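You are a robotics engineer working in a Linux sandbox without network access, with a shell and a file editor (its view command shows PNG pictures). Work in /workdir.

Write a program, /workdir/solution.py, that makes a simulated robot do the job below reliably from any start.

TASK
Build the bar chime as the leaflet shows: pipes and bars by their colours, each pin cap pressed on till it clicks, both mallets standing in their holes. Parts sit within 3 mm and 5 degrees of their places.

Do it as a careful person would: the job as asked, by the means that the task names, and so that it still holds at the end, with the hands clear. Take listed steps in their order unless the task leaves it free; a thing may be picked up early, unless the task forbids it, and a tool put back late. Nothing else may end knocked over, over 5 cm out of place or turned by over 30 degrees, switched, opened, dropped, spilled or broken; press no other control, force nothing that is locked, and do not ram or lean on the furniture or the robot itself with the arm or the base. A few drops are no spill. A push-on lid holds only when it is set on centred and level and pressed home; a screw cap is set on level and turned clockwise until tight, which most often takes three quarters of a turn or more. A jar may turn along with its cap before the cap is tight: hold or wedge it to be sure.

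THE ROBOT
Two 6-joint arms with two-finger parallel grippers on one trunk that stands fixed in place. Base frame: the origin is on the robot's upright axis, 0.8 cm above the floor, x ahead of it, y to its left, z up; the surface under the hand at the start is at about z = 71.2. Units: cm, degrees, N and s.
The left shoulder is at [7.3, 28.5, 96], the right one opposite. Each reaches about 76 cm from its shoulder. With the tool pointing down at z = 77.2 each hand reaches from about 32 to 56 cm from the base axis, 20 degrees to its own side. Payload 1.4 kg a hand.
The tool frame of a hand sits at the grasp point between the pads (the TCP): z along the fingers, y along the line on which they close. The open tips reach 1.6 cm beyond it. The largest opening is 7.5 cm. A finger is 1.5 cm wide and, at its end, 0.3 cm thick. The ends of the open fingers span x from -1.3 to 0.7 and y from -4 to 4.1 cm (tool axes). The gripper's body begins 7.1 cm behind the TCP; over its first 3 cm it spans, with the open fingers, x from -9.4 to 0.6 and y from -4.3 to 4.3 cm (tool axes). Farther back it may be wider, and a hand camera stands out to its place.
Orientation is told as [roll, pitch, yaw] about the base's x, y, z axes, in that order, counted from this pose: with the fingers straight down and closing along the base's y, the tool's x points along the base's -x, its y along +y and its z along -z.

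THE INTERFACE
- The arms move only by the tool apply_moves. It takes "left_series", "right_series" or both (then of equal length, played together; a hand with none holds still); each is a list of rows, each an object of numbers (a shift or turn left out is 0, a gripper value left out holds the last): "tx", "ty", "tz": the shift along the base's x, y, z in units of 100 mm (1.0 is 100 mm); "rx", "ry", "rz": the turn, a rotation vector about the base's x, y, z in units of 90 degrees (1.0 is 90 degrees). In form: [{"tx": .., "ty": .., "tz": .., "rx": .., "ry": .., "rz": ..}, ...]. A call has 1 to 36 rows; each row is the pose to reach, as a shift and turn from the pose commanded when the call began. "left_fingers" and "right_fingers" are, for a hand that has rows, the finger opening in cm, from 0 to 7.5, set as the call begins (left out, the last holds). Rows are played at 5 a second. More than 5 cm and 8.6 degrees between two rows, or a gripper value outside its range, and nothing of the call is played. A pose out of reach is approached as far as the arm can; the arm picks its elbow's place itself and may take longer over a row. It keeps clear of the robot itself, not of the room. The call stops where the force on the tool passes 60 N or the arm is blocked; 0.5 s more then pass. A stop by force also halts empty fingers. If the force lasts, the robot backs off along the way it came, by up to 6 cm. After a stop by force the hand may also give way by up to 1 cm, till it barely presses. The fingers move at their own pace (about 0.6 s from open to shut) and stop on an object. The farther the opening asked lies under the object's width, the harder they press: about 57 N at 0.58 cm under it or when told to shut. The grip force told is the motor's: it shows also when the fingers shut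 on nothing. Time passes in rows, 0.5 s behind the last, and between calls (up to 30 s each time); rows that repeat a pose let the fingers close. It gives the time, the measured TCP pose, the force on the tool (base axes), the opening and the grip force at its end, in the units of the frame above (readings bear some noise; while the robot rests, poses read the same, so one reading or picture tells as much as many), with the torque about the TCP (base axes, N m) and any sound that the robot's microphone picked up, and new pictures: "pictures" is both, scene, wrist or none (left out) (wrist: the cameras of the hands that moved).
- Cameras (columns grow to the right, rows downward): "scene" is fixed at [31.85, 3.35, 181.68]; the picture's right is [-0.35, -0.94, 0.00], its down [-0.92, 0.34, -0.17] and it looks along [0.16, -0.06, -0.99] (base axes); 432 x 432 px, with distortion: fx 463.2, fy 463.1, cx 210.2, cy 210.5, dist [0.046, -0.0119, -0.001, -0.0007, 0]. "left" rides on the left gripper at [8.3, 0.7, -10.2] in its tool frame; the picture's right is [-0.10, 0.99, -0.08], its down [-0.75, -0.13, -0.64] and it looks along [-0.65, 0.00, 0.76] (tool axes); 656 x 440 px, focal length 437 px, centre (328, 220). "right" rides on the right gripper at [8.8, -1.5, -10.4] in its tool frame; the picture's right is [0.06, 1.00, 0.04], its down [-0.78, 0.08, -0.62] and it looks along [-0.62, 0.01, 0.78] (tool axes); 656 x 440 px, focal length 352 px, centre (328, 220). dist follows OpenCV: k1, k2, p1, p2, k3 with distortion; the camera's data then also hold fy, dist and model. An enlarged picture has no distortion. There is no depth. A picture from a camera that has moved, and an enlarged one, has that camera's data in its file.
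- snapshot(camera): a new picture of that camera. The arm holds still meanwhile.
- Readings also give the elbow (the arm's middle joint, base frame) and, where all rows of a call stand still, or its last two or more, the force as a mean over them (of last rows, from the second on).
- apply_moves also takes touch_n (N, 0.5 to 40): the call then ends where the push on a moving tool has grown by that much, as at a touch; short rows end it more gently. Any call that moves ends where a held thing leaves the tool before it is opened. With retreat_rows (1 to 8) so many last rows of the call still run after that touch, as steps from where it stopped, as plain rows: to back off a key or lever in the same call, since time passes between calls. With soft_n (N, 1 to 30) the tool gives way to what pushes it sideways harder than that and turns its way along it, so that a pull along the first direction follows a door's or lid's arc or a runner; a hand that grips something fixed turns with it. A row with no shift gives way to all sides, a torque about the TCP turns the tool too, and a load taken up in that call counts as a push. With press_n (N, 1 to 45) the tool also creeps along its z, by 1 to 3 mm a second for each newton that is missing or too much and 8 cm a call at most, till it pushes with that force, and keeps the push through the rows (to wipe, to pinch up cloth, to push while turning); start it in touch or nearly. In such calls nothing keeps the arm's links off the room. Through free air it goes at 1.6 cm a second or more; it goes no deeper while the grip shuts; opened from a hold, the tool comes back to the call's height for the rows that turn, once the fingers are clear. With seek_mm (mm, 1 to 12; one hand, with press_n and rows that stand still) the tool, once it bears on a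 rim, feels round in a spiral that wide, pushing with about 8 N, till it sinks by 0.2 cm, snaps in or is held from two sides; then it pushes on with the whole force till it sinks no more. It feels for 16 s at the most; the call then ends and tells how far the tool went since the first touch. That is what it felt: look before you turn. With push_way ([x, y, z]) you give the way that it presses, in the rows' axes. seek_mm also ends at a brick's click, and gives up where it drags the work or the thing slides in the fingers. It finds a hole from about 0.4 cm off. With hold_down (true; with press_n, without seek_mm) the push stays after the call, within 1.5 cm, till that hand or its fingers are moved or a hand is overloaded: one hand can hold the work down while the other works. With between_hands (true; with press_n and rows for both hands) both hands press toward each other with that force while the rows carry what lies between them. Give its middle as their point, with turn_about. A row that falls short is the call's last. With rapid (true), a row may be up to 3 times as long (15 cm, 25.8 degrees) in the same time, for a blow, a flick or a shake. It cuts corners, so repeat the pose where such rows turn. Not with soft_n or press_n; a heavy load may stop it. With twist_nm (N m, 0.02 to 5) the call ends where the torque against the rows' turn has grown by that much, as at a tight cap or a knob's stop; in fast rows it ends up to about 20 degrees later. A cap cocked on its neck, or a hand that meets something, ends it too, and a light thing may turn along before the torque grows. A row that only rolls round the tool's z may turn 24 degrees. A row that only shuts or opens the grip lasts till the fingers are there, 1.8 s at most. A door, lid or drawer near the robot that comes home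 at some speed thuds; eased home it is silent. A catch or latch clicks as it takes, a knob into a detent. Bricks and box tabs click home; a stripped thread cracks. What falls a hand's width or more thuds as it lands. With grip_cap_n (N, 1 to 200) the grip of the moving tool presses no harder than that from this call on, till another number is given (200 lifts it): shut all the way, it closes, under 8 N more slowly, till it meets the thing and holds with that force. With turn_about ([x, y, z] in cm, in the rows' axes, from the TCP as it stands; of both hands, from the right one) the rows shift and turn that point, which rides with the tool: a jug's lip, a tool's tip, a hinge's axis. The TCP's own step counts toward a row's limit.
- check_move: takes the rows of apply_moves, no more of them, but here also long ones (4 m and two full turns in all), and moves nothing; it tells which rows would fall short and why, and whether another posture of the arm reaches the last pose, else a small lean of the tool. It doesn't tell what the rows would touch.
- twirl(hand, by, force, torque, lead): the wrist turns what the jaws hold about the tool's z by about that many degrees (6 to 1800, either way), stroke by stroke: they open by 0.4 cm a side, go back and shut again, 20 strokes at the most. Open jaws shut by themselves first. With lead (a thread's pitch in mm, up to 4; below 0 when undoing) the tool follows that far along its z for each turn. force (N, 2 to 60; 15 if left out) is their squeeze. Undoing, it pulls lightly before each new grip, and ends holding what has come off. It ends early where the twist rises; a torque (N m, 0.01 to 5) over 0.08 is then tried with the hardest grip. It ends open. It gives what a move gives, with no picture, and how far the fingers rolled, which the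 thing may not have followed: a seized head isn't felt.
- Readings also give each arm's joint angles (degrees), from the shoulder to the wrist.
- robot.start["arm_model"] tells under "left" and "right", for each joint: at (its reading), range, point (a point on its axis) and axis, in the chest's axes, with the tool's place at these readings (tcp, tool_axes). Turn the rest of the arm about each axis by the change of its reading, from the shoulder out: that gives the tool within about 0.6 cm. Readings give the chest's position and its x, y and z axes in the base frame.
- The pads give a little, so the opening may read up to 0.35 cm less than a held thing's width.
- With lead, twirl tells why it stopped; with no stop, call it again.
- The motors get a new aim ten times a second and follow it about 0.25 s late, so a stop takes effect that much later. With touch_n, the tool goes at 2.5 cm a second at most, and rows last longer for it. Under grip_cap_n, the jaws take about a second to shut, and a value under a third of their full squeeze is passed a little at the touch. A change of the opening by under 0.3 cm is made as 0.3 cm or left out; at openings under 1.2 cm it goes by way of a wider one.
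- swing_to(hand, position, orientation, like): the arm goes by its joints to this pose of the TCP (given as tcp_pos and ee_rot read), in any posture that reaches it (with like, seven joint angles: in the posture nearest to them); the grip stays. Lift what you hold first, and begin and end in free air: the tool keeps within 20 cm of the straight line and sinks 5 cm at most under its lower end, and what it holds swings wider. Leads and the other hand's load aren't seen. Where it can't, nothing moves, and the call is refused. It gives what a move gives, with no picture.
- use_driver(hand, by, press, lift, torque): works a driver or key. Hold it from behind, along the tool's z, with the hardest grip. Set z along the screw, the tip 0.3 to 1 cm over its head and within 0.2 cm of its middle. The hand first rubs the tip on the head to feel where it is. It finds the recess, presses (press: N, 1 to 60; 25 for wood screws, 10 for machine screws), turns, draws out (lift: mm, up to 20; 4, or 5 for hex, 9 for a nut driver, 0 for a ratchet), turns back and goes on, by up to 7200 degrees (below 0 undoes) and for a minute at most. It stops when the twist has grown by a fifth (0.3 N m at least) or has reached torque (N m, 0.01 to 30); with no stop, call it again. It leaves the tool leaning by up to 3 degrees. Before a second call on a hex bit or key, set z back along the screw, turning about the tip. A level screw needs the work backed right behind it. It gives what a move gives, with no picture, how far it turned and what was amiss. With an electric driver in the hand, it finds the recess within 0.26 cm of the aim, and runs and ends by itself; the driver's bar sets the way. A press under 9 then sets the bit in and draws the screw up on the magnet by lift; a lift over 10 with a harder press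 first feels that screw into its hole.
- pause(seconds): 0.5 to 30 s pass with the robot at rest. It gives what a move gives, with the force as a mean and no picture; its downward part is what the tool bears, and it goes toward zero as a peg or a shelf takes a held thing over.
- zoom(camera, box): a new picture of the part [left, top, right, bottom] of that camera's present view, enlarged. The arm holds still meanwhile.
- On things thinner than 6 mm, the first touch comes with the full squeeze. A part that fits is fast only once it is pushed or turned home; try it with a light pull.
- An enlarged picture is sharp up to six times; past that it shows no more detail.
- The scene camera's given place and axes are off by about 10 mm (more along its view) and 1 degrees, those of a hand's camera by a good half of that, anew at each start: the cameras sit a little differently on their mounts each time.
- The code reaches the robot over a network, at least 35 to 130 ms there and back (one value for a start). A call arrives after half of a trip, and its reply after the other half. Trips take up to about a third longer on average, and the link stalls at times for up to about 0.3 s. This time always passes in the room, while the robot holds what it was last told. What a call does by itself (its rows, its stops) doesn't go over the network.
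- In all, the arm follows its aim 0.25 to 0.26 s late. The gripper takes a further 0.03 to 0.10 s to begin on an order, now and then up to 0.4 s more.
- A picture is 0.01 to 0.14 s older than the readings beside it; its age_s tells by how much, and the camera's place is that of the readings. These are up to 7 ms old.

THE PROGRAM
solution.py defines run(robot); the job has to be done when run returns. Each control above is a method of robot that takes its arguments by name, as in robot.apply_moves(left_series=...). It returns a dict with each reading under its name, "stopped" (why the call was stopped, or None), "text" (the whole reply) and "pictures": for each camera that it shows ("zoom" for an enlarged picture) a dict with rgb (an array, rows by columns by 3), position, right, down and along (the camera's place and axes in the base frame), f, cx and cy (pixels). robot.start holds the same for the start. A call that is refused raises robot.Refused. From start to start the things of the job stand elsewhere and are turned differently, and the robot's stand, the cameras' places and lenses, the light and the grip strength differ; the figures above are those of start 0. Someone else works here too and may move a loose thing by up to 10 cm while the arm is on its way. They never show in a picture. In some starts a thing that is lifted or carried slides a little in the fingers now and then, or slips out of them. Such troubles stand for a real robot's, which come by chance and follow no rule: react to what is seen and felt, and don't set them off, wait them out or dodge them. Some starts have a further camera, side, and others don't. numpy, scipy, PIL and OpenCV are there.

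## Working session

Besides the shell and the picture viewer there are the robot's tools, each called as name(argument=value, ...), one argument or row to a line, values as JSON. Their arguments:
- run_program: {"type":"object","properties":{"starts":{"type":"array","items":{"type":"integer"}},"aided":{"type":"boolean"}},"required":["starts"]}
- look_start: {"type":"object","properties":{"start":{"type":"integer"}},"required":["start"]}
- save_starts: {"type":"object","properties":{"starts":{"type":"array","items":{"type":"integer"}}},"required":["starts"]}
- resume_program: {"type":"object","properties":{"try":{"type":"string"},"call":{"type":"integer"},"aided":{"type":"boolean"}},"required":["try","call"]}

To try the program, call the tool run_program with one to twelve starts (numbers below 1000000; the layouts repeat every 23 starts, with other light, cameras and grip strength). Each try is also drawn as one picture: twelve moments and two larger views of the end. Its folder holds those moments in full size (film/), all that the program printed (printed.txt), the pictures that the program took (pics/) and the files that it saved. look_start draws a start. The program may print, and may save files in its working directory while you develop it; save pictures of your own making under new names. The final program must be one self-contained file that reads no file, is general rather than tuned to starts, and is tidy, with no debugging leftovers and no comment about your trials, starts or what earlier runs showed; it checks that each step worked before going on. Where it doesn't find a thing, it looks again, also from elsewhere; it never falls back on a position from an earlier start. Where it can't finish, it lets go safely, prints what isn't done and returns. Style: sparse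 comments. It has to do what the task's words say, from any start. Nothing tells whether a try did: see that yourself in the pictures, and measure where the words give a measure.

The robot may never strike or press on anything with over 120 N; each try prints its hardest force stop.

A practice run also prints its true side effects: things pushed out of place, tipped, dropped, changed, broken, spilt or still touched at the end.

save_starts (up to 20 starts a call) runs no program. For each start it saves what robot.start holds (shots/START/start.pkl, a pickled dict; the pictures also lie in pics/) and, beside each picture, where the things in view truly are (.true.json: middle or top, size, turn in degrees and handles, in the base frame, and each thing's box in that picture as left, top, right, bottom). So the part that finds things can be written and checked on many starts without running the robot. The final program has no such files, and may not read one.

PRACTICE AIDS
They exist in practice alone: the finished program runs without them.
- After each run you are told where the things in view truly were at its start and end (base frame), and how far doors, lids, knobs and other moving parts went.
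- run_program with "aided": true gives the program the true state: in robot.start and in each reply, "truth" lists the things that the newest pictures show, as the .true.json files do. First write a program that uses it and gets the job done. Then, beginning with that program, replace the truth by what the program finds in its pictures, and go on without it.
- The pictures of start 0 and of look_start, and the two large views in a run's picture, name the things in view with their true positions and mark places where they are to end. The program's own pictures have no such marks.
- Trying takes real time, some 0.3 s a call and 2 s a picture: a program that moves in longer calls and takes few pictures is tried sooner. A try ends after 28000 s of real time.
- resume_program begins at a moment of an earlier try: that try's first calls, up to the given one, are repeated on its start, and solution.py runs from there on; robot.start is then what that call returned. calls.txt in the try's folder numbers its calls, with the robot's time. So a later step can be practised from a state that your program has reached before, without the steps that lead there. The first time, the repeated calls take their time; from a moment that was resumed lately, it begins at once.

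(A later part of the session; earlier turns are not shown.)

```bash
cd /workdir && cat src/6_eyes.py src/7_job.py
```

```text
# ---------------------------------------------------------------- looking

def slid(T, tool, part):
    """Poses to which a part at T may have slid and turned between the fingers."""
    rng = np.random.default_rng(0)
    sizes = (0.25, 0.1, 0.25, 0.6, 10, 0) if isinstance(part, Mallet) else (0.8, 0.1, 0.6, 0.5, 10, 0.5)
    steps = rng.normal(size=(8000, 6)) * sizes * rng.uniform(0.2, 1, (8000, 1))
    poses = np.tile(T, (len(steps), 1, 1))
    poses[:, :3, 3] += steps[:, :3] @ tool[:3, :3].T
    poses[:, :3, :3] = turn(steps[:, 3:] @ tool[:3, :3].T) @ T[:3, :3]
    return poses


class Eyes:
    """Takes the pictures, calibrates arms and cameras against the frame, and keeps the bench up to date."""

    def __init__(self, robot):
        self.robot = robot
        self.arms = [Arm(robot, "left"), Arm(robot, "right")]
        self.bench = self.plan = self.scene = None
        self.watching = False

    def set_bench(self, T, s):
        self.bench = Bench(T, s)
        self.plan = Planner(self.bench, self.arms)

    def picture(self, camera):
        return View(self.robot.snapshot(camera=camera)["pictures"][camera])

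    def enlarged(self, camera, box):
        return View(self.robot.zoom(camera=camera, box=[int(round(edge)) for edge in box])["pictures"]["zoom"])

    def close_up(self, camera, T, point, span):
        """A picture about span (cm) high round point, from the camera at T."""
        whole = View(self.robot.start["pictures"][camera])
        whole.T = T
        half = whole.size / 2 * np.clip(span * whole.scale(point) / whole.size[1], 1 / 6, 1)
        middle = np.clip(whole.project(point), half, whole.size - half)
        view = self.enlarged(camera, np.r_[middle - half, middle + half]) if half[1] < 0.45 * whole.size[1] \
            else self.picture(camera)
        view.T = T
        return view

    def look(self, arm, point=UP, span=1e6):
        return self.close_up(arm.side, arm.T @ arm.mount, point, span)

    def hands(self):
        return [arm.hand() for arm in self.arms]

    def travel(self, arm, T, width=None):
        arm.run(self.plan.route(arm, T, max(width or 0, arm.width)), width)

    def park(self, arm, eye=None):
        T = self.plan.berth(arm, eye)
        if np.abs(offset(T, arm.T)).max() > 4:
            self.travel(arm, T)

    def park_both(self, eye=None):
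        for arm in self.arms * 2:
            with suppress(Trouble, self.robot.Refused):
                self.park(arm, eye)

    def reach(self, arm, T, width=None):
        """Travels to T, after the other arm has made way if it has to."""
        other = self.plan.other(arm)
        way = arm.forward(np.linspace(arm.inverse(arm.T), arm.inverse(T), 8))
        if self.plan.apart(other, other.spheres(other.T, 7.5), [*way, raised(T, -6)]) < 6:
            self.park(other)
        self.travel(arm, T, width)

    def find_bench(self):
        """The frame's rough pose and size, from the fixed cameras."""
        for camera in [name for name in ("scene", "side", "scene") if name in self.robot.start["pictures"]]:
            view = self.picture(camera)
            frame = Body(frame_solids(1), find_frame(view)[1])
            view = self.close_up(camera, view.told, frame.T[:3, 3], 36)
            aim_roughly(view, frame, [], 20, (-2, 0, 2), (-0.04, 0, 0.04))
            edge_sets, _ = refine([Unknown([view], loose((2, 2, 5), 2))], lambda: [Edges(view, frame, [])], (8, 5, 3, 2))
            if support(edge_sets)[0] > 0.55:
                T, eye = view.told @ inv(view.T) @ frame.T, view.told[:3, 3]
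                s = (eye[2] - ROUGH_DECK_Z) / (eye[2] - T[2, 3])
                return self.set_bench(pose(eye + s * (T[:3, 3] - eye), turn(UP * rotvec(T)[2])), s)
        raise Trouble("the frame is not to be seen")

    def fit_mount(self, arm, shots):
        """Finds where the camera sits on the hand, from the fingers in its pictures."""
        pairs = [(view, Body(hand_solids(width), pose())) for view, width, _ in shots]
        views, fits = [view for view, _ in pairs], []
        for first, hand in pairs[:3]:
            first.T = views[0].T = arm.mount
            mount = Unknown(views, loose((0.4, 0.4, 0.6), 0.35))
            aim_roughly(first, hand, [], 48, zooms=np.linspace(-0.1, 0.1, 5))
            mount.put(first.T)
            edge_sets, _ = refine([mount], lambda: [Edges(view, body, []) for view, body in pairs], (12, 8, 5, 3, 2))
            fits.append((support(edge_sets)[0], mount.T))
        share, T = max(fits, key=lambda f: f[0])
        if share < 0.6:
            raise Trouble(f"the {arm.side} fingers are not to be seen")
        arm.mount = T

    def sight_frame(self, arm):
        """Looks at the frame from different postures; gives their joint readings and the frame as the hand saw it."""
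        bench, shots, sightings = self.bench, [], []
        poses = np.concatenate([self.plan.viewpoints(arm, carry(bench.T, (-3, y, 0)), (20, 27, 35, 44), (20, 33, 47, 62))
                                for y in (-8, 0, 8)])
        poses = poses[self.plan.clearance(arm, poses, 7.5, 3) > 2.9]
        postures = arm.inverse(poses) * [1.5, 1, 1, 1, 1, 0.7]
        chosen = [cdist(postures, postures).sum(1).argmin()]
        for _ in range(6):
            chosen.append((cdist(postures, postures[chosen]).min(1) - 2 * poses[:, 2, 3]).argmax())
        for width in (7.5, 4.5, 6, 3, 1.5, 2.2, 3.8):
            k = min(chosen, key=lambda k: np.abs(arm.inverse(poses[k]) - arm.inverse(arm.T)).max())
            chosen.remove(k)
            self.travel(arm, poses[k], width)
            arm.fingers(width)
            shots.append((self.look(arm), arm.width, arm.read))
        self.fit_mount(arm, shots)
        for view, width, read in shots:
            view.T, hand = arm.true(read) @ arm.mount, Body(hand_solids(width), arm.true(read))
            camera = Unknown([view], loose(2, 3))
            aim_roughly(view, bench.frame, [hand], 110, (-6, -3, 0, 3, 6), np.linspace(-0.1, 0.1, 5))

            def edges():
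                hand.T = view.T @ inv(arm.mount)
                return [Edges(view, bench.frame, [hand, bench.board])]

            share, count = support(refine([camera], edges, (12, 8, 5, 3, 2))[0])
            if share > 0.65 and count > 400:
                sightings.append((arm, arm.inverse(read), inv(view.T) @ bench.T))
        if len(sightings) < 4:
            raise Trouble(f"the {arm.side} hand doesn't see the frame")
        return sightings

    def calibrate(self):
        """Fits the joint zeros and the frame's pose and size to what the hands see."""
        sightings, rough = [], self.bench
        self.plan.margin = 2.0
        for arm in self.arms:
            sightings += self.sight_frame(arm)
            self.park(arm)

        def errors(x):
            frame, found = nudged(rough.T, np.r_[x[:3], 0, 0, x[3]]), [x[5:] / 1.7, x[4:5] / 0.05]
            for arm, q, seen in sightings:
                zero = x[5:].reshape(2, 6)[self.arms.index(arm)]
                T = arm.forward(q + zero + sag(q)) @ arm.mount @ pose(seen[:3, 3] * (1 + x[4]), seen[:3, :3])
                found.append(offset(T, frame) / [0.1, 0.1, 0.1, 0.2, 0.2, 0.2])
            return np.concatenate(found)

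        x = least_squares(errors, np.zeros(17), loss="soft_l1", f_scale=2).x
        self.arms[0].zero, self.arms[1].zero = x[5:].reshape(2, 6)
        self.set_bench(nudged(rough.T, np.r_[x[:3], 0, 0, x[3]]), rough.s * (1 + x[4]))

    def overview(self):
        """The scene camera's picture, sharpened over the work area and lined up with the frame."""
        bench, view = self.bench, self.picture("scene")
        area = view.project(bench.area())
        n = int(np.ceil(12 / view.scale(bench.T[:3, 3])))
        side = view.size // n
        cells = np.unique((area[view.inside(area)] // side).clip(0, n - 1), axis=0)
        view.sharpen([self.enlarged("scene", np.r_[corner, corner + side + 4])
                      for corner in (cells * side - 2).clip(0, view.size - side - 4)])
        bodies = bench.bodies() + self.hands()
        view.T = view.told if self.scene is None else self.scene
        aim_roughly(view, bench.frame, bodies, 90, (-3, 0, 3), (-0.03, 0, 0.03))
        refine([Unknown([view], loose(3, 3))], lambda: [Edges(view, bench.frame, bodies)], (10, 6, 3, 2))
        edge_sets, _ = refine([Unknown([view], loose(1, 1))],
                              lambda: [Edges(view, body, bodies) for body in (bench.frame, bench.board)], (4, 2, 2))
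        if self.scene is None:
            self.scene = view.T
        step = offset(self.scene @ inv(view.T) @ bench.T, bench.T) * [1, 1, 0, 0, 0, 1]
        if support(edge_sets)[0] > 0.5 and np.abs(step / [1, 1, 1, 1, 1, 3]).max() > 0.2:
            bench.shift(step)
        view.T = self.scene
        return view

    def survey(self):
        """Finds all loose parts afresh, from above."""
        self.park_both(np.array(self.robot.start["pictures"]["scene"]["position"]))
        self.bench.forget()
        self.bench.search(self.overview(), self.hands())

    def look_around(self):
        """Searches the table with the hands' cameras till the next part turns up."""
        bench = self.bench
        points = [(-14, 28), (-17, 0), (-14, -28), (-28, -28), (-28, 0), (-28, 28), (4, 28), (4, -28), (-4, 0), (12, 0)]
        for point in carry(bench.T, np.c_[points, np.full(len(points), bench.mat_z - bench.deck_z)]):
            arm = self.arms[int(point[1] < 0)]
            poses = self.plan.viewpoints(arm, point, (28, 34, 42), (35, 50, 63, 75))
            if len(poses):
                eyes = (poses @ arm.mount)[:, :3, 3]
                merit = unit(eyes - point)[:, 2] - np.linalg.norm(eyes - point, axis=1) / 60
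                self.reach(arm, poses[np.argmax(merit - np.abs(arm.inverse(poses)[:, 5]) / 300)], 7.5)
                arm.fingers(7.5)
                bench.search(self.look(arm), self.hands())
                if bench.next_part().T is not None:
                    return
        raise Trouble(f"the {bench.next_part().name} is not to be found")

    def locate(self, arm, part):
        """Finds a loose part with the hand's camera, about where it is thought to lie."""
        view = self.look(arm, part.T[:3, 3], 4 + 2.5 * np.linalg.norm(part.high - part.low))
        if isinstance(part, Cap):
            share, T = self.bench.fit_cap(view, part, self.hands())
        else:
            share, T = self.bench.best_fit(view, part, part.variants(), 1.0, self.hands())
        if share < 0.6 or isinstance(part, Pipe) and abs(T[2, 3] - part.T[2, 3]) > 0.55:
            self.bench.misses.append((part.name, part.T[:3, 3]))
            raise Trouble(f"the {part.name} is not where it was")
        part.T = T

    def watch(self, holder, T, point):
        """Sends the other hand to look at point from the side, if it can get there."""
        try:
            self.travel(self.plan.other(holder), self.plan.lookout(holder, T, point))
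            self.watching = True
        except Trouble:
            self.watching = False

    def sight(self, arm, part, point, spread):
        """Measures a part over the frame from this hand and from the side; gives how well it fits."""
        bench, hands, other = self.bench, self.hands(), self.plan.other(arm)
        hand, bodies = hands[self.arms.index(arm)], bench.bodies() + hands
        middle, span = (point + part.T[:3, 3]) / 2, 7.5 + 0.9 * np.max(part.high - part.low)
        views = [self.look(arm, middle, span)]
        if self.watching:
            views.append(self.look(other, middle, span))
        if not self.watching or isinstance(part, Mallet):
            views.append(self.close_up("scene", self.scene, middle, span + 8))

        def edges(*subjects):
            hand.T = views[0].T @ inv(arm.mount)
            return [Edges(view, body, bodies, limit=500) for body in subjects for view in views]

        cameras = [Unknown([view], loose(0.3, 0.5)) for view in views]
        for view in views:
            aim_roughly(view, bench.frame, bodies, 0.8 * view.scale(point))
        refine(cameras, lambda: edges(bench.frame), (6, 3))
        expected, eyes = hand.T @ arm.hold if arm.load else part.T, [view.T for view in views]

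        def fit(start):
            part.T = start
            for camera, T in zip(cameras, eyes):
                camera.put(T)
            edge_sets, _ = refine([Unknown([part], spread)] + cameras, lambda: edges(part, bench.frame), (10, 7, 4, 3, 2))
            return support(edge_sets[:len(views)])[0], part.T, inv(hand.T) @ part.T

        fits = [fit(expected)]
        if fits[0][0] < 0.85:
            part.T, poses = expected, slid(expected, hand.T, part)
            scores = sum(Edges(view, part, bodies, limit=90).agreement(poses, 1 + int(view.scale(point) / 14)) for view in views)
            fits += [fit(poses[k]) for k in np.argsort(-scores)[:2]]
        share, part.T, arm.hold = max(fits, key=lambda f: f[0] + 0.04 * (f is fits[0]))
        return share


# ---------------------------------------------------------------- the job

class Job(Eyes):
    def pick(self, move, part):
        """Takes the part up; gives False if it lies so differently that the grip has to be planned anew."""
        arm, opening = move.arm, part.width + 2 * SLACK
        self.reach(arm, raised(move.pick, RISE), opening)
        arm.fingers(opening)
        planned = part.spun_like(move.pick @ inv(move.grip))
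        self.locate(arm, part)
        part.T = part.spun_like(planned)
        if (np.abs(offset(part.T, planned)) > [1.5, 1.5, 0.8, 15, 15, 15]).any():
            return False
        T = part.T @ inv(planned) @ move.pick
        arm.dip(T, 2.4, -0.15)
        arm.fingers(0)
        if abs(arm.width - part.width) > 0.5:
            arm.fingers(opening)
            raise Trouble(f"the {part.name} is not in the fingers")
        hold = inv(arm.T) @ part.T
        arm.load, arm.hold = part, nudged(hold, np.r_[0, -hold[1, 3], 0, swing(hold[:3, 1], (0, 1, 0))])
        for shift in self.bench.lift_off(part):
            arm.glide(pose(shift) @ T)
        return True

    def gauge(self, arm, point):
        """The held part's pose in the tool's axes, with what the arm is off by here."""
        part, axes = arm.load, block_diag(arm.T[:3, :3], arm.T[:3, :3])
        part.T = arm.T @ arm.hold
        if self.sight(arm, part, point, axes @ loose((0.3, 0.15, 0.3), (2, 4, 2)) @ axes.T) < 0.4:
            raise Trouble(f"the {part.name} is not to be seen in the fingers")
        return inv(arm.T) @ part.T

    def entered(self, part, seat):
        mouths = np.array(part.mouths())
        points = carry(seat, part.foot) + mouths[:, :1] * self.bench.T[:3, 0]
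        shifts = carry(part.T @ inv(seat), points) - points
        return (shifts[:, 2] < mouths[:, 1] - 0.25).all() and np.abs(shifts[:, :2]).max() < 0.4

    def insert(self, arm, seat, point):
        """Brings the held part into its hole or onto its pins; gives the tool's pose at the first touch."""
        part, lags = arm.load, []
        rim = raised(seat, part.entry)
        T = rim @ inv(arm.hold)
        self.reach(arm, raised(T, 2.6))
        part.T = raised(rim, 1.5)
        self.watch(arm, raised(T, -part.entry), point)
        observer = self.plan.other(arm) if self.watching else arm
        depth = unit((point - (observer.T @ observer.mount)[:3, 3]) * [1, 1, 0])  # the way that is seen least well
        for trim in (0, 0, 0, 0.2, -0.2, 0, 0.1, -0.1, 0.35, -0.35, 0, 0.5, -0.5):
            lags += arm.dip(T, 2.6, 1.5, carry(arm.hold, part.foot))
            T = pose(trim * depth - np.mean(lags, axis=0)) @ rim @ inv(self.gauge(arm, point))
            arm.dip(T, 1.2, float(part.mouths()[-1][1]) - part.entry - 0.95)
            self.gauge(arm, point)
            beside, above, _ = self.bench.off_seat(part)
            if isinstance(part, Cap) and beside < 0.18 and 0.1 < part.entry - above < 0.5:  # caught on the pin's tip
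                arm.press(raised(T, -0.6), arm.hold[:3, 3], [9])
                self.gauge(arm, point)
            if arm.clicked or self.entered(part, seat):
                return T
        raise Trouble(f"the {part.name} doesn't go in")

    def release(self, arm, T):
        """Lets go of the load, which then rests at T."""
        part, arm.load = arm.load, None
        part.T = T
        arm.fingers(part.width + 2 * SLACK)
        arm.glide(raised(arm.T, RISE))

    def straighten(self, arm, T, seat, point):
        """Stands the held mallet on the floor of its hole, with its head right over it."""
        mallet = arm.load
        for tries_left in (3, 2, 1, 0):
            arm.run(arm.rows(arm.pushing(T, arm.hold[:3, 3], np.linspace(0, 2.2, 12)), 0.3))
            arm.hold = inv(arm.T) @ seat
            self.sight(arm, mallet, point, mallet.in_socket)
            error = (mallet.T - seat)[:3, 3] * [1, 1, 0]
            if np.linalg.norm(error) < 0.2 or not tries_left:
                return
            T = pose(-0.8 * np.clip(error, -0.5, 0.5)) @ T
            arm.dip(T, 1.0, 0)

    def check(self, arm, part, point):
        """Looks whether a part that was let go sits in its place."""
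        spread = hinged(loose(0.3, 3), UP * part.length)
        if isinstance(part, Mallet):
            spread = part.in_socket
            self.park(arm)
        share = self.sight(arm, part, point, spread)
        beside, above, lean = self.bench.off_seat(part)
        if share < 0.4 or max(beside, above) > 0.25 + 0.05 * max(len(self.plan.failed) - 3, 0) or lean > 4:
            raise Trouble(f"the {part.name} doesn't sit in its place")
        part.done = True

    def fit(self, move, part):
        """Puts the held part in its place."""
        arm, seat = move.arm, raised(move.place @ inv(move.grip), -part.drop)
        point = carry(seat, part.foot) + UP * part.entry
        arm.clicked = False
        home = raised(self.insert(arm, seat, point), part.drop - part.entry)
        arm.glide(home, 0.5)
        if isinstance(part, Cap):
            part.done = arm.press(home, arm.hold[:3, 3], [24])
        if isinstance(part, Mallet):
            self.straighten(arm, home, seat, point)
        self.release(arm, seat)
        if not isinstance(part, Cap):
            self.check(arm, part, point)

    def push_home(self, cap):
        """Presses a cap that is too tight for the grip with the shut fingertips till it clicks."""
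        cap.T = self.bench.T @ cap.seat
        point = carry(cap.T, cap.foot) + UP * cap.entry
        pushes = self.plan.pushes(carry(cap.T, cap.high * UP))
        arm, T = pushes[cap.pushed % len(pushes)]
        cap.pushed += 1
        arm.clicked = False
        self.reach(arm, raised(T, RISE), 0)
        self.watch(arm, T, point)
        lags = arm.dip(T, 2.6, 1.5, TIP)
        if self.sight(arm, cap, point, loose(0.15, 1)) < 0.55 or not self.bench.on_pin(cap):
            self.bench.misses.append((cap.name, point))
            cap.T = None
            raise Trouble("the pin cap is not on its pin")
        T = pose(((arm.T @ arm.hold - cap.T)[:3, 3] - np.mean(lags, axis=0))) @ T
        arm.dip(T, 1.2, -0.2)
        cap.done = arm.press(T, TIP, [38, 50, 60])
        arm.glide(raised(T, RISE))

    def set_down(self, move):
        arm = move.arm
        T = move.place @ inv(move.grip) @ inv(arm.hold)
        self.reach(arm, raised(T, 2.4))
        arm.dip(T, 1.8, -0.25)
        self.release(arm, move.target)

    def advance(self):
        """Carries the next part to its place, or a leg of the way."""
        if self.bench.next_part().T is None:
            self.look_around()
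        part = self.bench.next_part()
        if self.bench.on_pin(part):
            self.push_home(part)
            return part.done
        move = self.plan.next_move(part)
        self.plan.failed.append(move)
        if self.pick(move, part):
            if move.target is None:
                self.fit(move, part)
            else:
                self.set_down(move)
        self.plan.failed.pop()
        return part.done

    def free_hands(self):
        for arm in self.arms:
            if arm.load:
                arm.play([arm.aim] * 3)
                if arm.width > 0.45:
                    self.set_down(self.plan.way_down(arm))
                arm.load = None

    def set_up(self):
        for arm in self.arms:
            arm.fold()
        self.find_bench()
        self.calibrate()

    def place_next(self, look_first):
        """Fits one more part, looking at things afresh whenever a step fails."""
        self.plan.failed = []
        for _ in range(15):
            try:
                if look_first:
                    self.free_hands()
                    self.survey()
                look_first = False
                if self.advance():
                    return
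            except (Trouble, self.robot.Refused) as trouble:
                print(f"Looking again: {trouble}.")
                look_first = True
        raise Trouble(f"the {self.bench.next_part().name} can't be fitted")

    def build(self):
        bench = self.bench
        for kind in (bench.pipes, bench.bars, bench.caps, bench.mallets):
            for k in range(sum(not part.done for part in kind)):
                self.place_next(look_first=k == 0 or bench.next_part().T is None)

    def finish(self):
        """Lets go of whatever is held, on the mat or else on what lies under it, and draws the hands back."""
        with suppress(Trouble, self.robot.Refused):
            self.free_hands()
        for arm in self.arms:
            if arm.load:
                with suppress(Trouble, self.robot.Refused):
                    arm.play(arm.line(arm.T, raised(arm.T, self.bench.mat_z - arm.T[2, 3])), touch_n=8)
                    self.release(arm, arm.T @ arm.hold)
        if self.plan:
            self.park_both()


def run(robot):
    job = Job(robot)
    try:
        try:
            job.set_up()
        except (Trouble, robot.Refused) as trouble:
            print(f"Looking again: {trouble}.")
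            job.finish()
            job.set_up()
        job.build()
    except (Trouble, robot.Refused) as trouble:
        print(f"Stopped: {trouble}.")
    job.finish()
    left = [part.name for part in job.bench.parts if not part.done] if job.bench else ["all parts"]
    print("Not in place: " + ", ".join(left) + "." if left else "The bar chime is built.")
```

```bash
cd /workdir && cat src/3_arm.py src/5_plan.py
```

```text
# ---------------------------------------------------------------- the arms

DOWN = np.diag([-1.0, 1.0, -1.0])
SHOULDER, UPPER_ARM, FOREARM, WRIST, HAND = 2.0, 26.4, (24.5, 6.0), 7.4, (16.63, 4.4)
FOLDED = (-26, 109, 72, 90, 0)
SHAKE = np.array([0.6, 0.5, -1.0, 1.0, 1.0, 1.0])
GIVE = 32.8 / np.array([80, 80, 80, 11, 10, 10])  # (180 / pi)^2 / 100 over each joint's stiffness (N m / rad)
SAG = np.array([[0, 0.43, 0, 0, 0, 0], [0, 0.26, 0.45, 0, 0, 0], [0, 0.08, 0.15, 0.6, 0, 0]])
# Sections of a finger: z, its front and back edge (x), its inner and outer face (y).
FINGER = np.array([(1.6, 0.68, -0.53, 0, 0.28), (-1.06, 0.685, -2.69, 0.047, 0.747),
                   (-5, 0.725, -6.56, 0.378, 2.365), (-7.1, 0.7, -9.4, 0.4, 3)])
TIP = np.array([0.55, 0, 1.6])


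class Trouble(Exception):
    """A step did not work; the job looks at things again."""


def facing(yaw, tilt):
    """Tool axes with the fingers leaning by tilt from straight down towards the heading yaw."""
    return turn((0, 0, yaw)) @ turn((0, -tilt, 0)) @ DOWN


def trunk_solids():
    """The space that the robot keeps free round its base plate, mast and shoulders."""
    return [Box(0, 0, 37, 87.6, 77, 84.7, BLACK), Box(-2, 0, 16, 60, 84, 97, BLACK), Round(-4, 0, 4, 84, 160, BLACK),
            Box(4, 0, 28, 14, 135, 170, BLACK)] + [Round(6, y, 7, 84, 101, BLACK) for y in (-30, 30)]


def hand_solids(width):
    solids = [Box(-4.2, 0, 10.4, 9, -20, -7, BLACK, False)]
    for side in (1, -1):
        for piece in (FINGER[:2], FINGER[1:3]):
            corners = [[(front, inner, z), (front, outer, z), (back, inner, z), (back, inner + 0.3, z)]
                       for z, front, back, inner, outer in piece]
            solids.append(Block((np.stack(corners, 1).reshape(8, 3) + [0, width / 2, 0]) * [1, side, 1], BLACK))
        solids.append(Box(-4, side * (width / 2 + 1.8), 10, 3.6, -8, -4.8, BLACK, False))
    return solids


def finger_spheres():
    spheres = []
    for z in (1.47, 1.1, 0.65, 0.1, -0.6, -1.4, -2.4, -3.7, -5.6):
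        front, back, inner, outer = (np.interp(-z, -FINGER[:, 0], column) for column in FINGER.T[1:])
        r = (outer - inner) / 2
        count = int((front - back - 2 * r) / max(0.45, 2 * r)) + 2
        spheres += [(x, inner + r, z, r) for x in np.linspace(front - r, back + r, count)]
    return np.array(spheres)


FINGER_SPHERES = finger_spheres()
PALM_SPHERES = ([(x, y, -9, 2.7) for x in (-1.2, -4.4, -7.6) for y in (-3, 0, 3)]
                + [(-4.4, 0, -13, 4.5), (-4.4, 0, -17, 4.5)])


def sag(q):
    """Degrees by which the links hang beyond what the motors read."""
    return np.sin(np.radians(np.cumsum(q[..., 1:4], -1))) @ SAG


class Arm:
    """One arm. Poses are true ones, corrected by the joint zeros, unless they are called read."""

    def __init__(self, robot, side):
        self.robot, self.side, self.sign = robot, side, 1 if side == "left" else -1
        model = robot.start["arm_model"][side]
        self.base = np.array([*model["point"][0][:2], model["point"][1][2]]) + robot.start["chest position"]
        self.limits = np.delete(np.array(model["range"], float), 2, axis=0)
        self.zero, self.clicked = np.zeros(6), False
        self.note(robot.start)
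        self.aim = self.read
        self.mount = inv(self.read) @ View(robot.start["pictures"][side]).told
        self.load, self.hold = None, None

    def note(self, reply):
        self.reply = reply
        axes = Rotation.from_euler("xyz", reply[self.side + "_ee_rot"], degrees=True).as_matrix() @ DOWN
        self.read = pose(reply[self.side + "_tcp_pos"], axes)
        self.width = reply[self.side + "_width"]
        self.clicked |= any(sound in str(reply.get("heard")) for sound in ("snap", "click"))

    def forward(self, q):
        """Tool poses for joint angles; any leading shape."""
        q = np.radians(np.asarray(q, float))
        heading, pitch = -self.sign * q[..., 0], q[..., 1] + q[..., 2] - np.pi / 2
        angles = np.stack([heading, pitch + q[..., 3], self.sign * (q[..., 4] - np.pi / 2)], -1).reshape(-1, 3)
        roll = np.c_[-self.sign * q[..., 5].ravel(), np.full(len(angles), np.pi / 2)]
        R = (Rotation.from_euler("ZYZ", angles) * Rotation.from_euler("XY", roll)).as_matrix()
        out = (SHOULDER + UPPER_ARM * np.sin(q[..., 1]) + FOREARM[0] * np.cos(pitch) + FOREARM[1] * np.sin(pitch)
               + WRIST * np.cos(pitch + q[..., 3]))
        up = (UPPER_ARM * np.cos(q[..., 1]) - FOREARM[0] * np.sin(pitch) + FOREARM[1] * np.cos(pitch)
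              - WRIST * np.sin(pitch + q[..., 3]))
        T = np.zeros(q.shape[:-1] + (4, 4))
        T[..., :3, :3], T[..., 3, 3] = R.reshape(q.shape[:-1] + (3, 3)), 1
        T[..., :3, 3] = (self.base + np.stack([out * np.cos(heading), out * np.sin(heading), up], -1)
                         + HAND[0] * T[..., :3, 2] + HAND[1] * T[..., :3, 0])
        return T

    def inverse(self, T):
        """Joint angles for tool poses; beyond the reach, those of the stretched arm."""
        x, z = T[..., :3, 0], T[..., :3, 2]
        w = T[..., :3, 3] - HAND[0] * z - HAND[1] * x - self.base
        ahead = unit(w * [1, 1, 0])
        pitch = np.arctan2(-z[..., 2], np.sum(z * ahead, -1))
        swing = np.arcsin(np.clip(np.sum(z * np.cross(UP, ahead), -1), -1, 1))
        out, up = np.sum(w * ahead, -1) - SHOULDER - WRIST * np.cos(pitch), w[..., 2] + WRIST * np.sin(pitch)
        a, b, d = UPPER_ARM, np.hypot(*FOREARM), np.hypot(out, up)
        lift = np.pi / 2 - np.arctan2(up, out) - np.arccos(np.clip((a * a + d * d - b * b) / (2 * a * d), -1, 1))
        elbow = np.arccos(np.clip((d * d - a * a - b * b) / (2 * a * b), -1, 1)) + np.arctan2(*FOREARM[::-1])
        under = -(ahead * np.sin(pitch)[..., None] + UP * np.cos(pitch)[..., None])
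        roll = np.arctan2(np.sum(np.cross(under, x) * z, -1), np.sum(under * x, -1))
        return np.degrees(np.stack([-self.sign * np.arctan2(w[..., 1], w[..., 0]), lift, elbow,
                                    pitch - lift - elbow + np.pi / 2, np.pi / 2 + self.sign * swing,
                                    -self.sign * roll], -1))

    def joints(self, T):
        q = self.inverse(T) - self.zero
        return q - sag(q)

    def leeway(self, T):
        """Degrees left to the nearest joint stop or to a nearly stretched elbow."""
        q = self.joints(T)
        return np.minimum(np.minimum(q - self.limits[:, 0], self.limits[:, 1] - q).min(-1), (q[..., 2] - 30) / 3)

    def true(self, read):
        q = self.inverse(read)
        return self.forward(q + self.zero + sag(q))

    @property
    def T(self):
        return self.true(self.read)

    def hand(self):
        return Body(hand_solids(self.width), self.T)

    def spheres(self, T, width, loaded=True):
        """Centres and radii of spheres that cover the arm, with its load, at the tool poses T."""
        finger = FINGER_SPHERES + [0, width / 2, 0, 0]
        local = [finger, finger * [1, -1, 1, 1], PALM_SPHERES,
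                 np.linspace((1.5, 0, -10.5, 1.2), (*self.mount[:3, 3], 1.9), 4)]
        if loaded and self.load:
            local.append(np.c_[carry(self.hold, self.load.spheres[:, :3]), self.load.spheres[:, 3]])
        local = np.vstack(local)
        q = np.radians(self.inverse(T))[..., None]
        ahead = np.cos(q[..., 0, :]) * [1, 0, 0] - np.sin(q[..., 0, :]) * [0, self.sign, 0]
        lift, slant = q[..., 1, :], q[..., 1, :] + q[..., 2, :] - np.arctan2(*FOREARM[::-1])
        elbow = self.base + SHOULDER * ahead + UPPER_ARM * (np.sin(lift) * ahead + np.cos(lift) * UP)
        wrist = elbow + np.hypot(*FOREARM) * (np.sin(slant) * ahead + np.cos(slant) * UP)
        knuckle = q[..., 1:4, :].sum(-2) - 0.55
        motor = wrist + 8.7 * (np.sin(knuckle) * ahead + np.cos(knuckle) * UP)
        centres = [T[..., None, :3, 3] + local[:, :3] @ T[..., :3, :3].swapaxes(-1, -2),
                   np.linspace(elbow, wrist, 6, axis=-2), motor[..., None, :]]
        return np.concatenate(centres, -2), np.r_[local[:, 3], [5.0] * 7]

    def play(self, reads, fingers=None, **options):
        """Plays poses as rows; gives the reason if a call was stopped."""
        if fingers is not None:
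            options[self.side + "_fingers"] = float(np.clip(fingers, 0, 7.5))
        for first in range(0, len(reads), 36):
            batch = reads[first:first + 36]
            rows = [dict(zip(("tx", "ty", "tz", "rx", "ry", "rz"),
                             map(float, offset(T, self.aim) / [10, 10, 10, 90, 90, 90]))) for T in batch]
            self.note(self.robot.apply_moves(**{self.side + "_series": rows}, **options))
            self.aim = batch[-1]
            stopped = self.reply["stopped"] or "out of reach" in self.reply["text"] and "out of reach"
            if stopped:
                self.take_aim()
                return stopped
        return None

    def take_aim(self):
        """Commands the present pose outright, for when the pose last commanded isn't known."""
        position, orientation, joints = (list(self.reply[f"{self.side}_{name}"])
                                         for name in ("tcp_pos", "ee_rot", "joint angles"))
        self.aim = self.read
        self.note(self.robot.swing_to(hand=self.side, position=position, orientation=orientation, like=joints))

    def rows(self, q, pace):
        """Read poses along a dense list of joint angles, at most pace (cm) apart, easing in and out."""
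        T = self.forward(q)
        turned = Rotation.from_matrix(T[1:, :3, :3] @ T[:-1, :3, :3].transpose(0, 2, 1)).magnitude()
        shifted = np.linalg.norm(np.diff(T[:, :3, 3], axis=0), axis=1)
        along = np.r_[0, np.cumsum(np.maximum(shifted, np.degrees(turned) / 2.1) / pace + 1e-9)]
        n = int(along[-1]) + 3
        speeds = np.minimum(1, np.minimum(np.arange(1, n + 1), np.arange(n, 0, -1)) / 2.5)
        marks = np.cumsum(speeds) / speeds.sum() * along[-1]
        return list(self.forward(np.stack([np.interp(marks, along, column) for column in q.T], -1)))

    def sweep(self, A, B, pace=3.5):
        """Rows from A to B with all joints turning evenly."""
        return self.rows(np.linspace(self.joints(A), self.joints(B), 30), pace)

    def line(self, A, B, pace=1.0):
        """Rows along the straight line from A to B."""
        return self.rows(self.joints(np.array([nudged(A, k * offset(B, A)) for k in np.linspace(0, 1, 12)])), pace)

    def shaken(self, T, size=1.0):
        """A fading shake about T, which lets the joints come to rest in the middle of their friction."""
        return list(self.forward([self.joints(T) + (-1) ** (k // 2) * (1 - (k // 2) / 6) * size * SHAKE
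                                  for k in range(14)]))

    def run(self, rows, fingers=None, **options):
        """Plays rows that nothing should stop."""
        stopped = self.play(rows, fingers, **options)
        if not stopped and np.linalg.norm(offset(self.read, self.aim)[:3]) > 3:
            self.take_aim()
            stopped = "held back"
        if stopped:
            raise Trouble(f"{self.side} arm: {stopped}")

    def fingers(self, width, **options):
        self.run([self.aim] * 3, width, **options)

    def glide(self, T, pace=1.0):
        self.run(self.line(self.true(self.aim), T, pace))

    def dip(self, T, start, end, point=(0, 0, 0)):
        """Settles at the height start over T and sinks slowly to end; gives how far point lagged after each."""
        above, lags = raised(T, start), []
        for rows in (self.line(self.true(self.aim), above, 0.7) + self.shaken(above),
                     self.line(above, raised(T, end), 0.3)):
            self.run(rows)
            lags.append(carry(self.read, point) - carry(self.aim, point))
        return lags

    def pushing(self, T, point, forces):
        """Joint angles at which the joints' springs push point straight down while the tool stays at T."""
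        q = self.joints(T)
        sink = (self.forward(q) - self.forward(q + np.eye(6)))[:, 2] @ [*point, 1]
        low, high = self.limits.T
        return np.clip(q + np.outer(forces, sink * GIVE), low + [1, 1, 25, 1, 1, 1], high - 1)

    def press(self, T, point, forces):
        """Pushes and eases off, with one force after the other till something clicks; gives whether it did."""
        for force in forces:
            q = self.pushing(T, point, np.linspace(0, force, 36))
            if not self.clicked:
                self.play(self.rows(q[:-3], force / 25) + list(self.forward(q[-3:])) + self.rows(q[::-1], 3.5))
        return self.clicked

    def fold(self):
        """Draws the arm in over its own base."""
        above = raised(self.T, max(104 - self.T[2, 3], 0))
        above = above if self.leeway(above) > 0 else self.T
        folded = self.forward([min(self.inverse(above)[0], 30), *FOLDED])
        self.run(self.sweep(self.T, above) + self.sweep(above, folded))


# ---------------------------------------------------------------- planning

SLACK, RISE, CLEAR = 0.55, 3.2, 1.3
Move = namedtuple("Move", "arm grip pick place target")


class Planner:
    """Chooses grips, ways and viewpoints that the arms reach without touching anything."""

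    def __init__(self, bench, arms):
        self.bench, self.arms, self.margin, self.failed = bench, arms, 0.0, []

    def other(self, arm):
        return self.arms[arm is self.arms[0]]

    def apart(self, arm, spheres, others):
        """The least gap between an arm's spheres and the other arm at any of the poses others."""
        other = self.other(arm)
        centres, radii = other.spheres(np.array(others), other.width)
        few = (radii > 1) | (np.arange(len(radii)) % 6 == 0)
        mine = (spheres[1] > 1) | (np.arange(len(spheres[1])) % 6 == 0)
        own = spheres[0][..., mine, :]
        gaps = cdist(own.reshape(-1, 3), centres[:, few].reshape(-1, 3)) - np.tile(radii[few], len(others))
        return (gaps.min(1).reshape(own.shape[:-1]) - spheres[1][mine]).min(-1)

    def clearance(self, arm, T, width, most=2.0):
        spheres, other = arm.spheres(T, width), self.other(arm)
        things = self.bench.gaps(*spheres, arm.load, most + self.margin).min(-1)
        return np.minimum(things, self.apart(arm, spheres, [other.true(other.aim)]) - 2) - self.margin

    def way_out(self, arm, T, width):
        """The lowest pose straight over T that is well clear of things."""
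        poses = np.array([raised(T, h) for h in np.arange(0, 14, 0.5)])
        poses = poses[:max(np.argmax(np.r_[arm.leeway(poses) < 0.5, True]), 1)]
        gaps = np.maximum(self.clearance(arm, poses, width), -0.5 - self.margin)
        gaps = gaps[:np.argmax(np.r_[gaps < min(gaps[0], 0.3) - 0.2, True])]
        return poses[np.argmax(np.minimum(gaps, CLEAR))]

    def route(self, arm, goal, width, clear=CLEAR):
        """Rows from the arm's present aim to goal."""
        start = arm.true(arm.aim)
        ends = [self.way_out(arm, T, width) for T in (start, goal)]
        first, last = arm.inverse(np.array(ends))
        bases = arm.forward([first, last, (first + last) / 2])
        lifted = arm.inverse(np.array([raised(T, h) for T in bases for h in (0, 3, 6, 10, 15, 21)]))
        drawn_in = [(heading, *posture, *wrist) for heading, *_ in lifted[::6]
                    for posture in ((0, 90, 55), (-35, 125, 65), (-20, 80, 50)) for wrist in (first[4:], last[4:])]
        tipped = [q - (0, angle, 0, 0, 0, 0) for q in lifted[[0, 1, 6, 7, 12]] for angle in (8, 18, 32)]
        stops = arm.forward(np.vstack([lifted, drawn_in, tipped]))
        stops = stops[arm.leeway(stops) > 0.5]
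        stops = np.concatenate([ends, stops[self.clearance(arm, stops, width) > clear]])
        q, places = arm.inverse(stops), stops[:, :3, 3]
        lengths = cdist(places, places) + 0.25 * cdist(q, q) + 6
        least = self.clearance(arm, stops[:2], width) - 0.15

        @functools.cache
        def free(a, b):
            T = arm.forward(np.linspace(q[a], q[b], int(lengths[a, b] / 1.2)))
            needed = np.minimum((least + 0.1 * cdist(T[:, :3, 3], places[:2])).min(1), clear)
            return (self.clearance(arm, T, width) > needed).all()

        while True:
            before, path = dijkstra(lengths, indices=1, return_predecessors=True)[1], [0]
            if before[0] < 0 and clear == CLEAR:
                return self.route(arm, goal, width, CLEAR / 2)
            if before[0] < 0:
                raise Trouble(f"no free way for the {arm.side} arm")
            while path[-1] != 1:
                path.append(before[path[-1]])
            blocked = next((leg for leg in zip(path, path[1:]) if not free(*leg)), None)
            if blocked is None:
                break
            lengths[blocked[::-1]] = 0
        rows = arm.line(start, ends[0], 1.5) if ends[0][2, 3] > start[2, 3] else []
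        for a, b in zip(path, path[1:]):
            rows += arm.sweep(stops[a], stops[b])
        return rows + (arm.line(ends[1], goal, 1.5) if ends[1][2, 3] > goal[2, 3] else [])

    def berth(self, arm, eye=None):
        """The folded pose that is farthest from the other arm, or that hides the least from a camera at eye."""
        headings = np.arange(30, -91, -10)
        poses = arm.forward([(heading, *FOLDED) for heading in headings])
        centres, radii = arm.spheres(poses, 7.5)
        merit = np.minimum.accumulate(self.bench.room.gaps(centres, radii, 2 + self.margin).min(-1))
        if eye is not None:
            ahead = (centres - eye) @ unit(self.bench.area() - eye).T
            merit -= (np.sum((centres - eye) ** 2, -1)[..., None] - ahead ** 2 < (radii[:, None] + 2) ** 2).any(1).mean(1)
        return poses[np.argmax(merit - np.abs(headings + 30) / 1e4)]

    def viewpoints(self, arm, point, distances, elevations):
        """Free tool poses from which the hand's camera looks at point."""
        poses = []
        for distance, elevation, yaw in itertools.product(distances, elevations, range(-120, 121, 12)):
            R = facing(yaw, 63 - elevation)
            eye = point - distance * facing(yaw, 90 - elevation)[:, 2]
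            poses.append(pose(eye - R @ arm.mount[:3, 3], R))
        poses = np.array(poses)
        poses = poses[arm.leeway(poses) > 5]
        room = self.bench.gaps(*arm.spheres(poses, 7.5), None, 4 + self.margin).min(-1)
        return poses[room > 3 + self.margin]

    def lookout(self, holder, T, point):
        """A pose from which the other hand sees point from the side while the holder goes down to T."""
        arm = self.other(holder)
        poses = self.viewpoints(arm, point, (24, 30, 37, 45, 54, 64), (14, 22, 32, 45))
        if len(poses):
            poses = poses[self.apart(arm, arm.spheres(poses, 7.5), [T, raised(holder.T, 2)]) > 4.5]
        if not len(poses):
            raise Trouble("no place to look from")
        eyes = (poses @ arm.mount)[:, :3, 3]
        ring = point + [(x, y, 0.6) for x in (-0.5, 0.5) for y in (-0.5, 0.5)]
        lines = np.linspace(ring, eyes[:, None], 70, axis=2)[:, :, 3:]
        blockers = self.bench.bodies(holder.load) + [holder.hand()]
        seen = np.all([body.gaps(lines, 0.0, 1).min(-1) > 0.1 for body in blockers], axis=0).mean(1)
        sideways = np.abs(unit(eyes - point) @ T[:3, 1])
        stretch = np.linalg.norm(poses[:, :3, 3] - arm.base, axis=1)
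        travel = np.linalg.norm(poses[:, :3, 3] - arm.T[:3, 3], axis=1)
        distance = np.linalg.norm(eyes - point, axis=1)
        return poses[np.argmax(3 * seen + 3 * np.minimum(sideways, 0.8) - (2 * stretch + 2 * distance + travel) / 100)]

    def pushes(self, point):
        """Arms and tool poses with the shut fingertips on point, those that strain the joints least first."""
        found = []
        for arm, tilt in itertools.product(self.arms, (10, 17, 24, 31, 38, 45)):
            T = pose(point, facing(np.degrees(np.arctan2(*(point - arm.base)[1::-1])), tilt)) @ pose(-TIP)
            if min(arm.leeway(T), arm.leeway(raised(T, RISE))) > 2:
                found.append((np.abs(arm.pushing(T, TIP, 1) - arm.joints(T)).sum(), arm, T))
        if not found:
            raise Trouble("no hand reaches the pin cap")
        return [push[1:] for push in sorted(found, key=lambda push: push[0])]

    def stances(self, part, T, shifts=(UP * RISE,), skews=(0,)):
        """For each arm and grip: the cost of holding the part at T and the best tool pose for it.

        The hand also has to get to these shifts from there. A skew leans it sideways; the part then
        turns into the fingers as they shut.
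        """
        turns = np.array(list(itertools.product(part.spins, skews)))
        tools = np.array([spun(T, spin) @ pose(R=turn((skew, 0, 0))) for spin, skew in turns])[:, None] @ part.grips
        costs, chosen, above = [], [], shifts[-1] * UP
        passed = np.unique([0 * UP, above / 2, above, *shifts[-2:]], axis=0)
        for arm in self.arms:
            leeway = np.minimum(arm.leeway(tools), arm.leeway(pose(shifts[-1]) @ tools))
            q = arm.joints(tools)
            cost = (np.maximum(9 - leeway, 0) / 6) ** 2 + ((q[..., 4] - 90) / 70) ** 2 + (q[..., 5] / 120) ** 2
            cost += abs(turns[:, 1:]) / 3
            cost[(leeway < 1) | (tools[..., 2, 2] > 0.1)] = np.inf
            for shift in passed:
                possible = np.isfinite(cost)
                spheres = arm.spheres(pose(shift) @ tools[possible], part.width + 2 * SLACK, loaded=False)
                gaps = self.bench.gaps(*spheres, part, 1.0)
                tight = np.sum((1 - gaps) ** 2 + 25 * np.maximum(0.1 - gaps, 0), -1)
                cost[possible] += np.where(gaps.min(-1) > -0.2, (2 - shift.any()) * tight, np.inf)
            costs.append(cost.min(0))
            chosen.append(tools[cost.argmin(0), np.arange(len(part.grips))])
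        return np.array(costs), np.array(chosen)

    def stopovers(self, part, rests, count):
        """Free spots on the mat, near both arms, where the part can be put down and gripped anew."""
        bench = self.bench
        points = carry(bench.T, [(x, y, bench.mat_z - bench.deck_z)
                                 for x in np.arange(-22, 6, 1.5) for y in np.arange(-39, 40, 1.5)])
        points = points[bench.off_mat(points) < -2]
        far = cdist(points[:, :2], [arm.base[:2] for arm in self.arms]).max(1)
        spots = []
        for R, height in rests:
            centres = points[:, None] + part.spheres[:, :3] @ R.T + UP * height
            level = centres * [1, 1, 0] + UP * (bench.mat_z + 0.5)
            things = [b for b in bench.bodies(part) if b not in (bench.board, bench.room)]
            things.append(Body(bench.board.solids[1:], bench.T))
            room = np.min([b.gaps(level, part.spheres[:, 3], 4.0).min(-1) for b in things], axis=0)
            merit = np.where((room > 1) & (bench.off_mat(centres).max(-1) < 3), room - far / 4, -np.inf)
            for _ in range(count):
                best = merit.argmax()
                if np.isfinite(merit[best]):
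                    spots.append(pose(points[best] + UP * height, R))
                    merit[np.linalg.norm(points - points[best], axis=1) < 5] = -np.inf
        return spots

    def way_down(self, arm):
        """A move that puts what the arm holds down on the mat."""
        part, side = arm.load, self.arms.index(arm)
        grip = np.abs(part.grips - inv(arm.hold)).sum((1, 2)).argmin()
        for rests in (part.set_downs[:1], part.set_downs[1:]):
            tables = [(*self.stances(part, T), T) for T in self.stopovers(part, rests, 5)]
            for costs, tools, T in sorted(tables, key=lambda table: table[0][side, grip]):
                if np.isfinite(costs[side, grip]):
                    return Move(arm, part.grips[grip], None, tools[side, grip], T)
        raise Trouble(f"no room to put the {part.name} down")

    def next_move(self, part):
        """The first move of the cheapest way to the part's seat, by stopovers if need be."""
        seat = raised(self.bench.T @ part.seat, part.drop)
        places = [part.T, seat]
        tables = [self.stances(part, part.T, self.bench.lift_off(part), (0, -7, 7, -14, 14)),
                  self.stances(part, seat, [UP * (part.entry - part.drop + 2.6)])]
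        grip_costs = np.tile(part.grip_costs + 1.5, (2, 1))
        for k, move in enumerate(self.failed):
            grip_costs[self.arms.index(move.arm)] += 4 * k * np.maximum(part.grips[:, :3, 2] @ move.grip[:3, 2], 0) ** 30
        for rests, count, enough in (([], 0, 7), (part.set_downs[:1], 5, 16), (part.set_downs[1:], 2, 30),
                                     (part.set_downs, 12, 0)):
            spots = self.stopovers(part, rests, count)
            places += spots
            tables += [self.stances(part, T) for T in spots]
            costs = np.array([cost for cost, _ in tables])
            legs = costs[:, None] + costs[None] + grip_costs
            total, before = dijkstra(legs.min((2, 3)), indices=1, return_predecessors=True)
            if total[0] < enough:
                break
        if not np.isfinite(total[0]):
            self.bench.misses.append((part.name, part.T[:3, 3]))
            raise Trouble(f"no grip reaches the {part.name}")
        then = before[0]
        side, grip = np.unravel_index(legs[0, then].argmin(), costs.shape[1:])
        return Move(self.arms[side], part.grips[grip], tables[0][1][side, grip], tables[then][1][side, grip],
                    None if then == 1 else places[then])
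```

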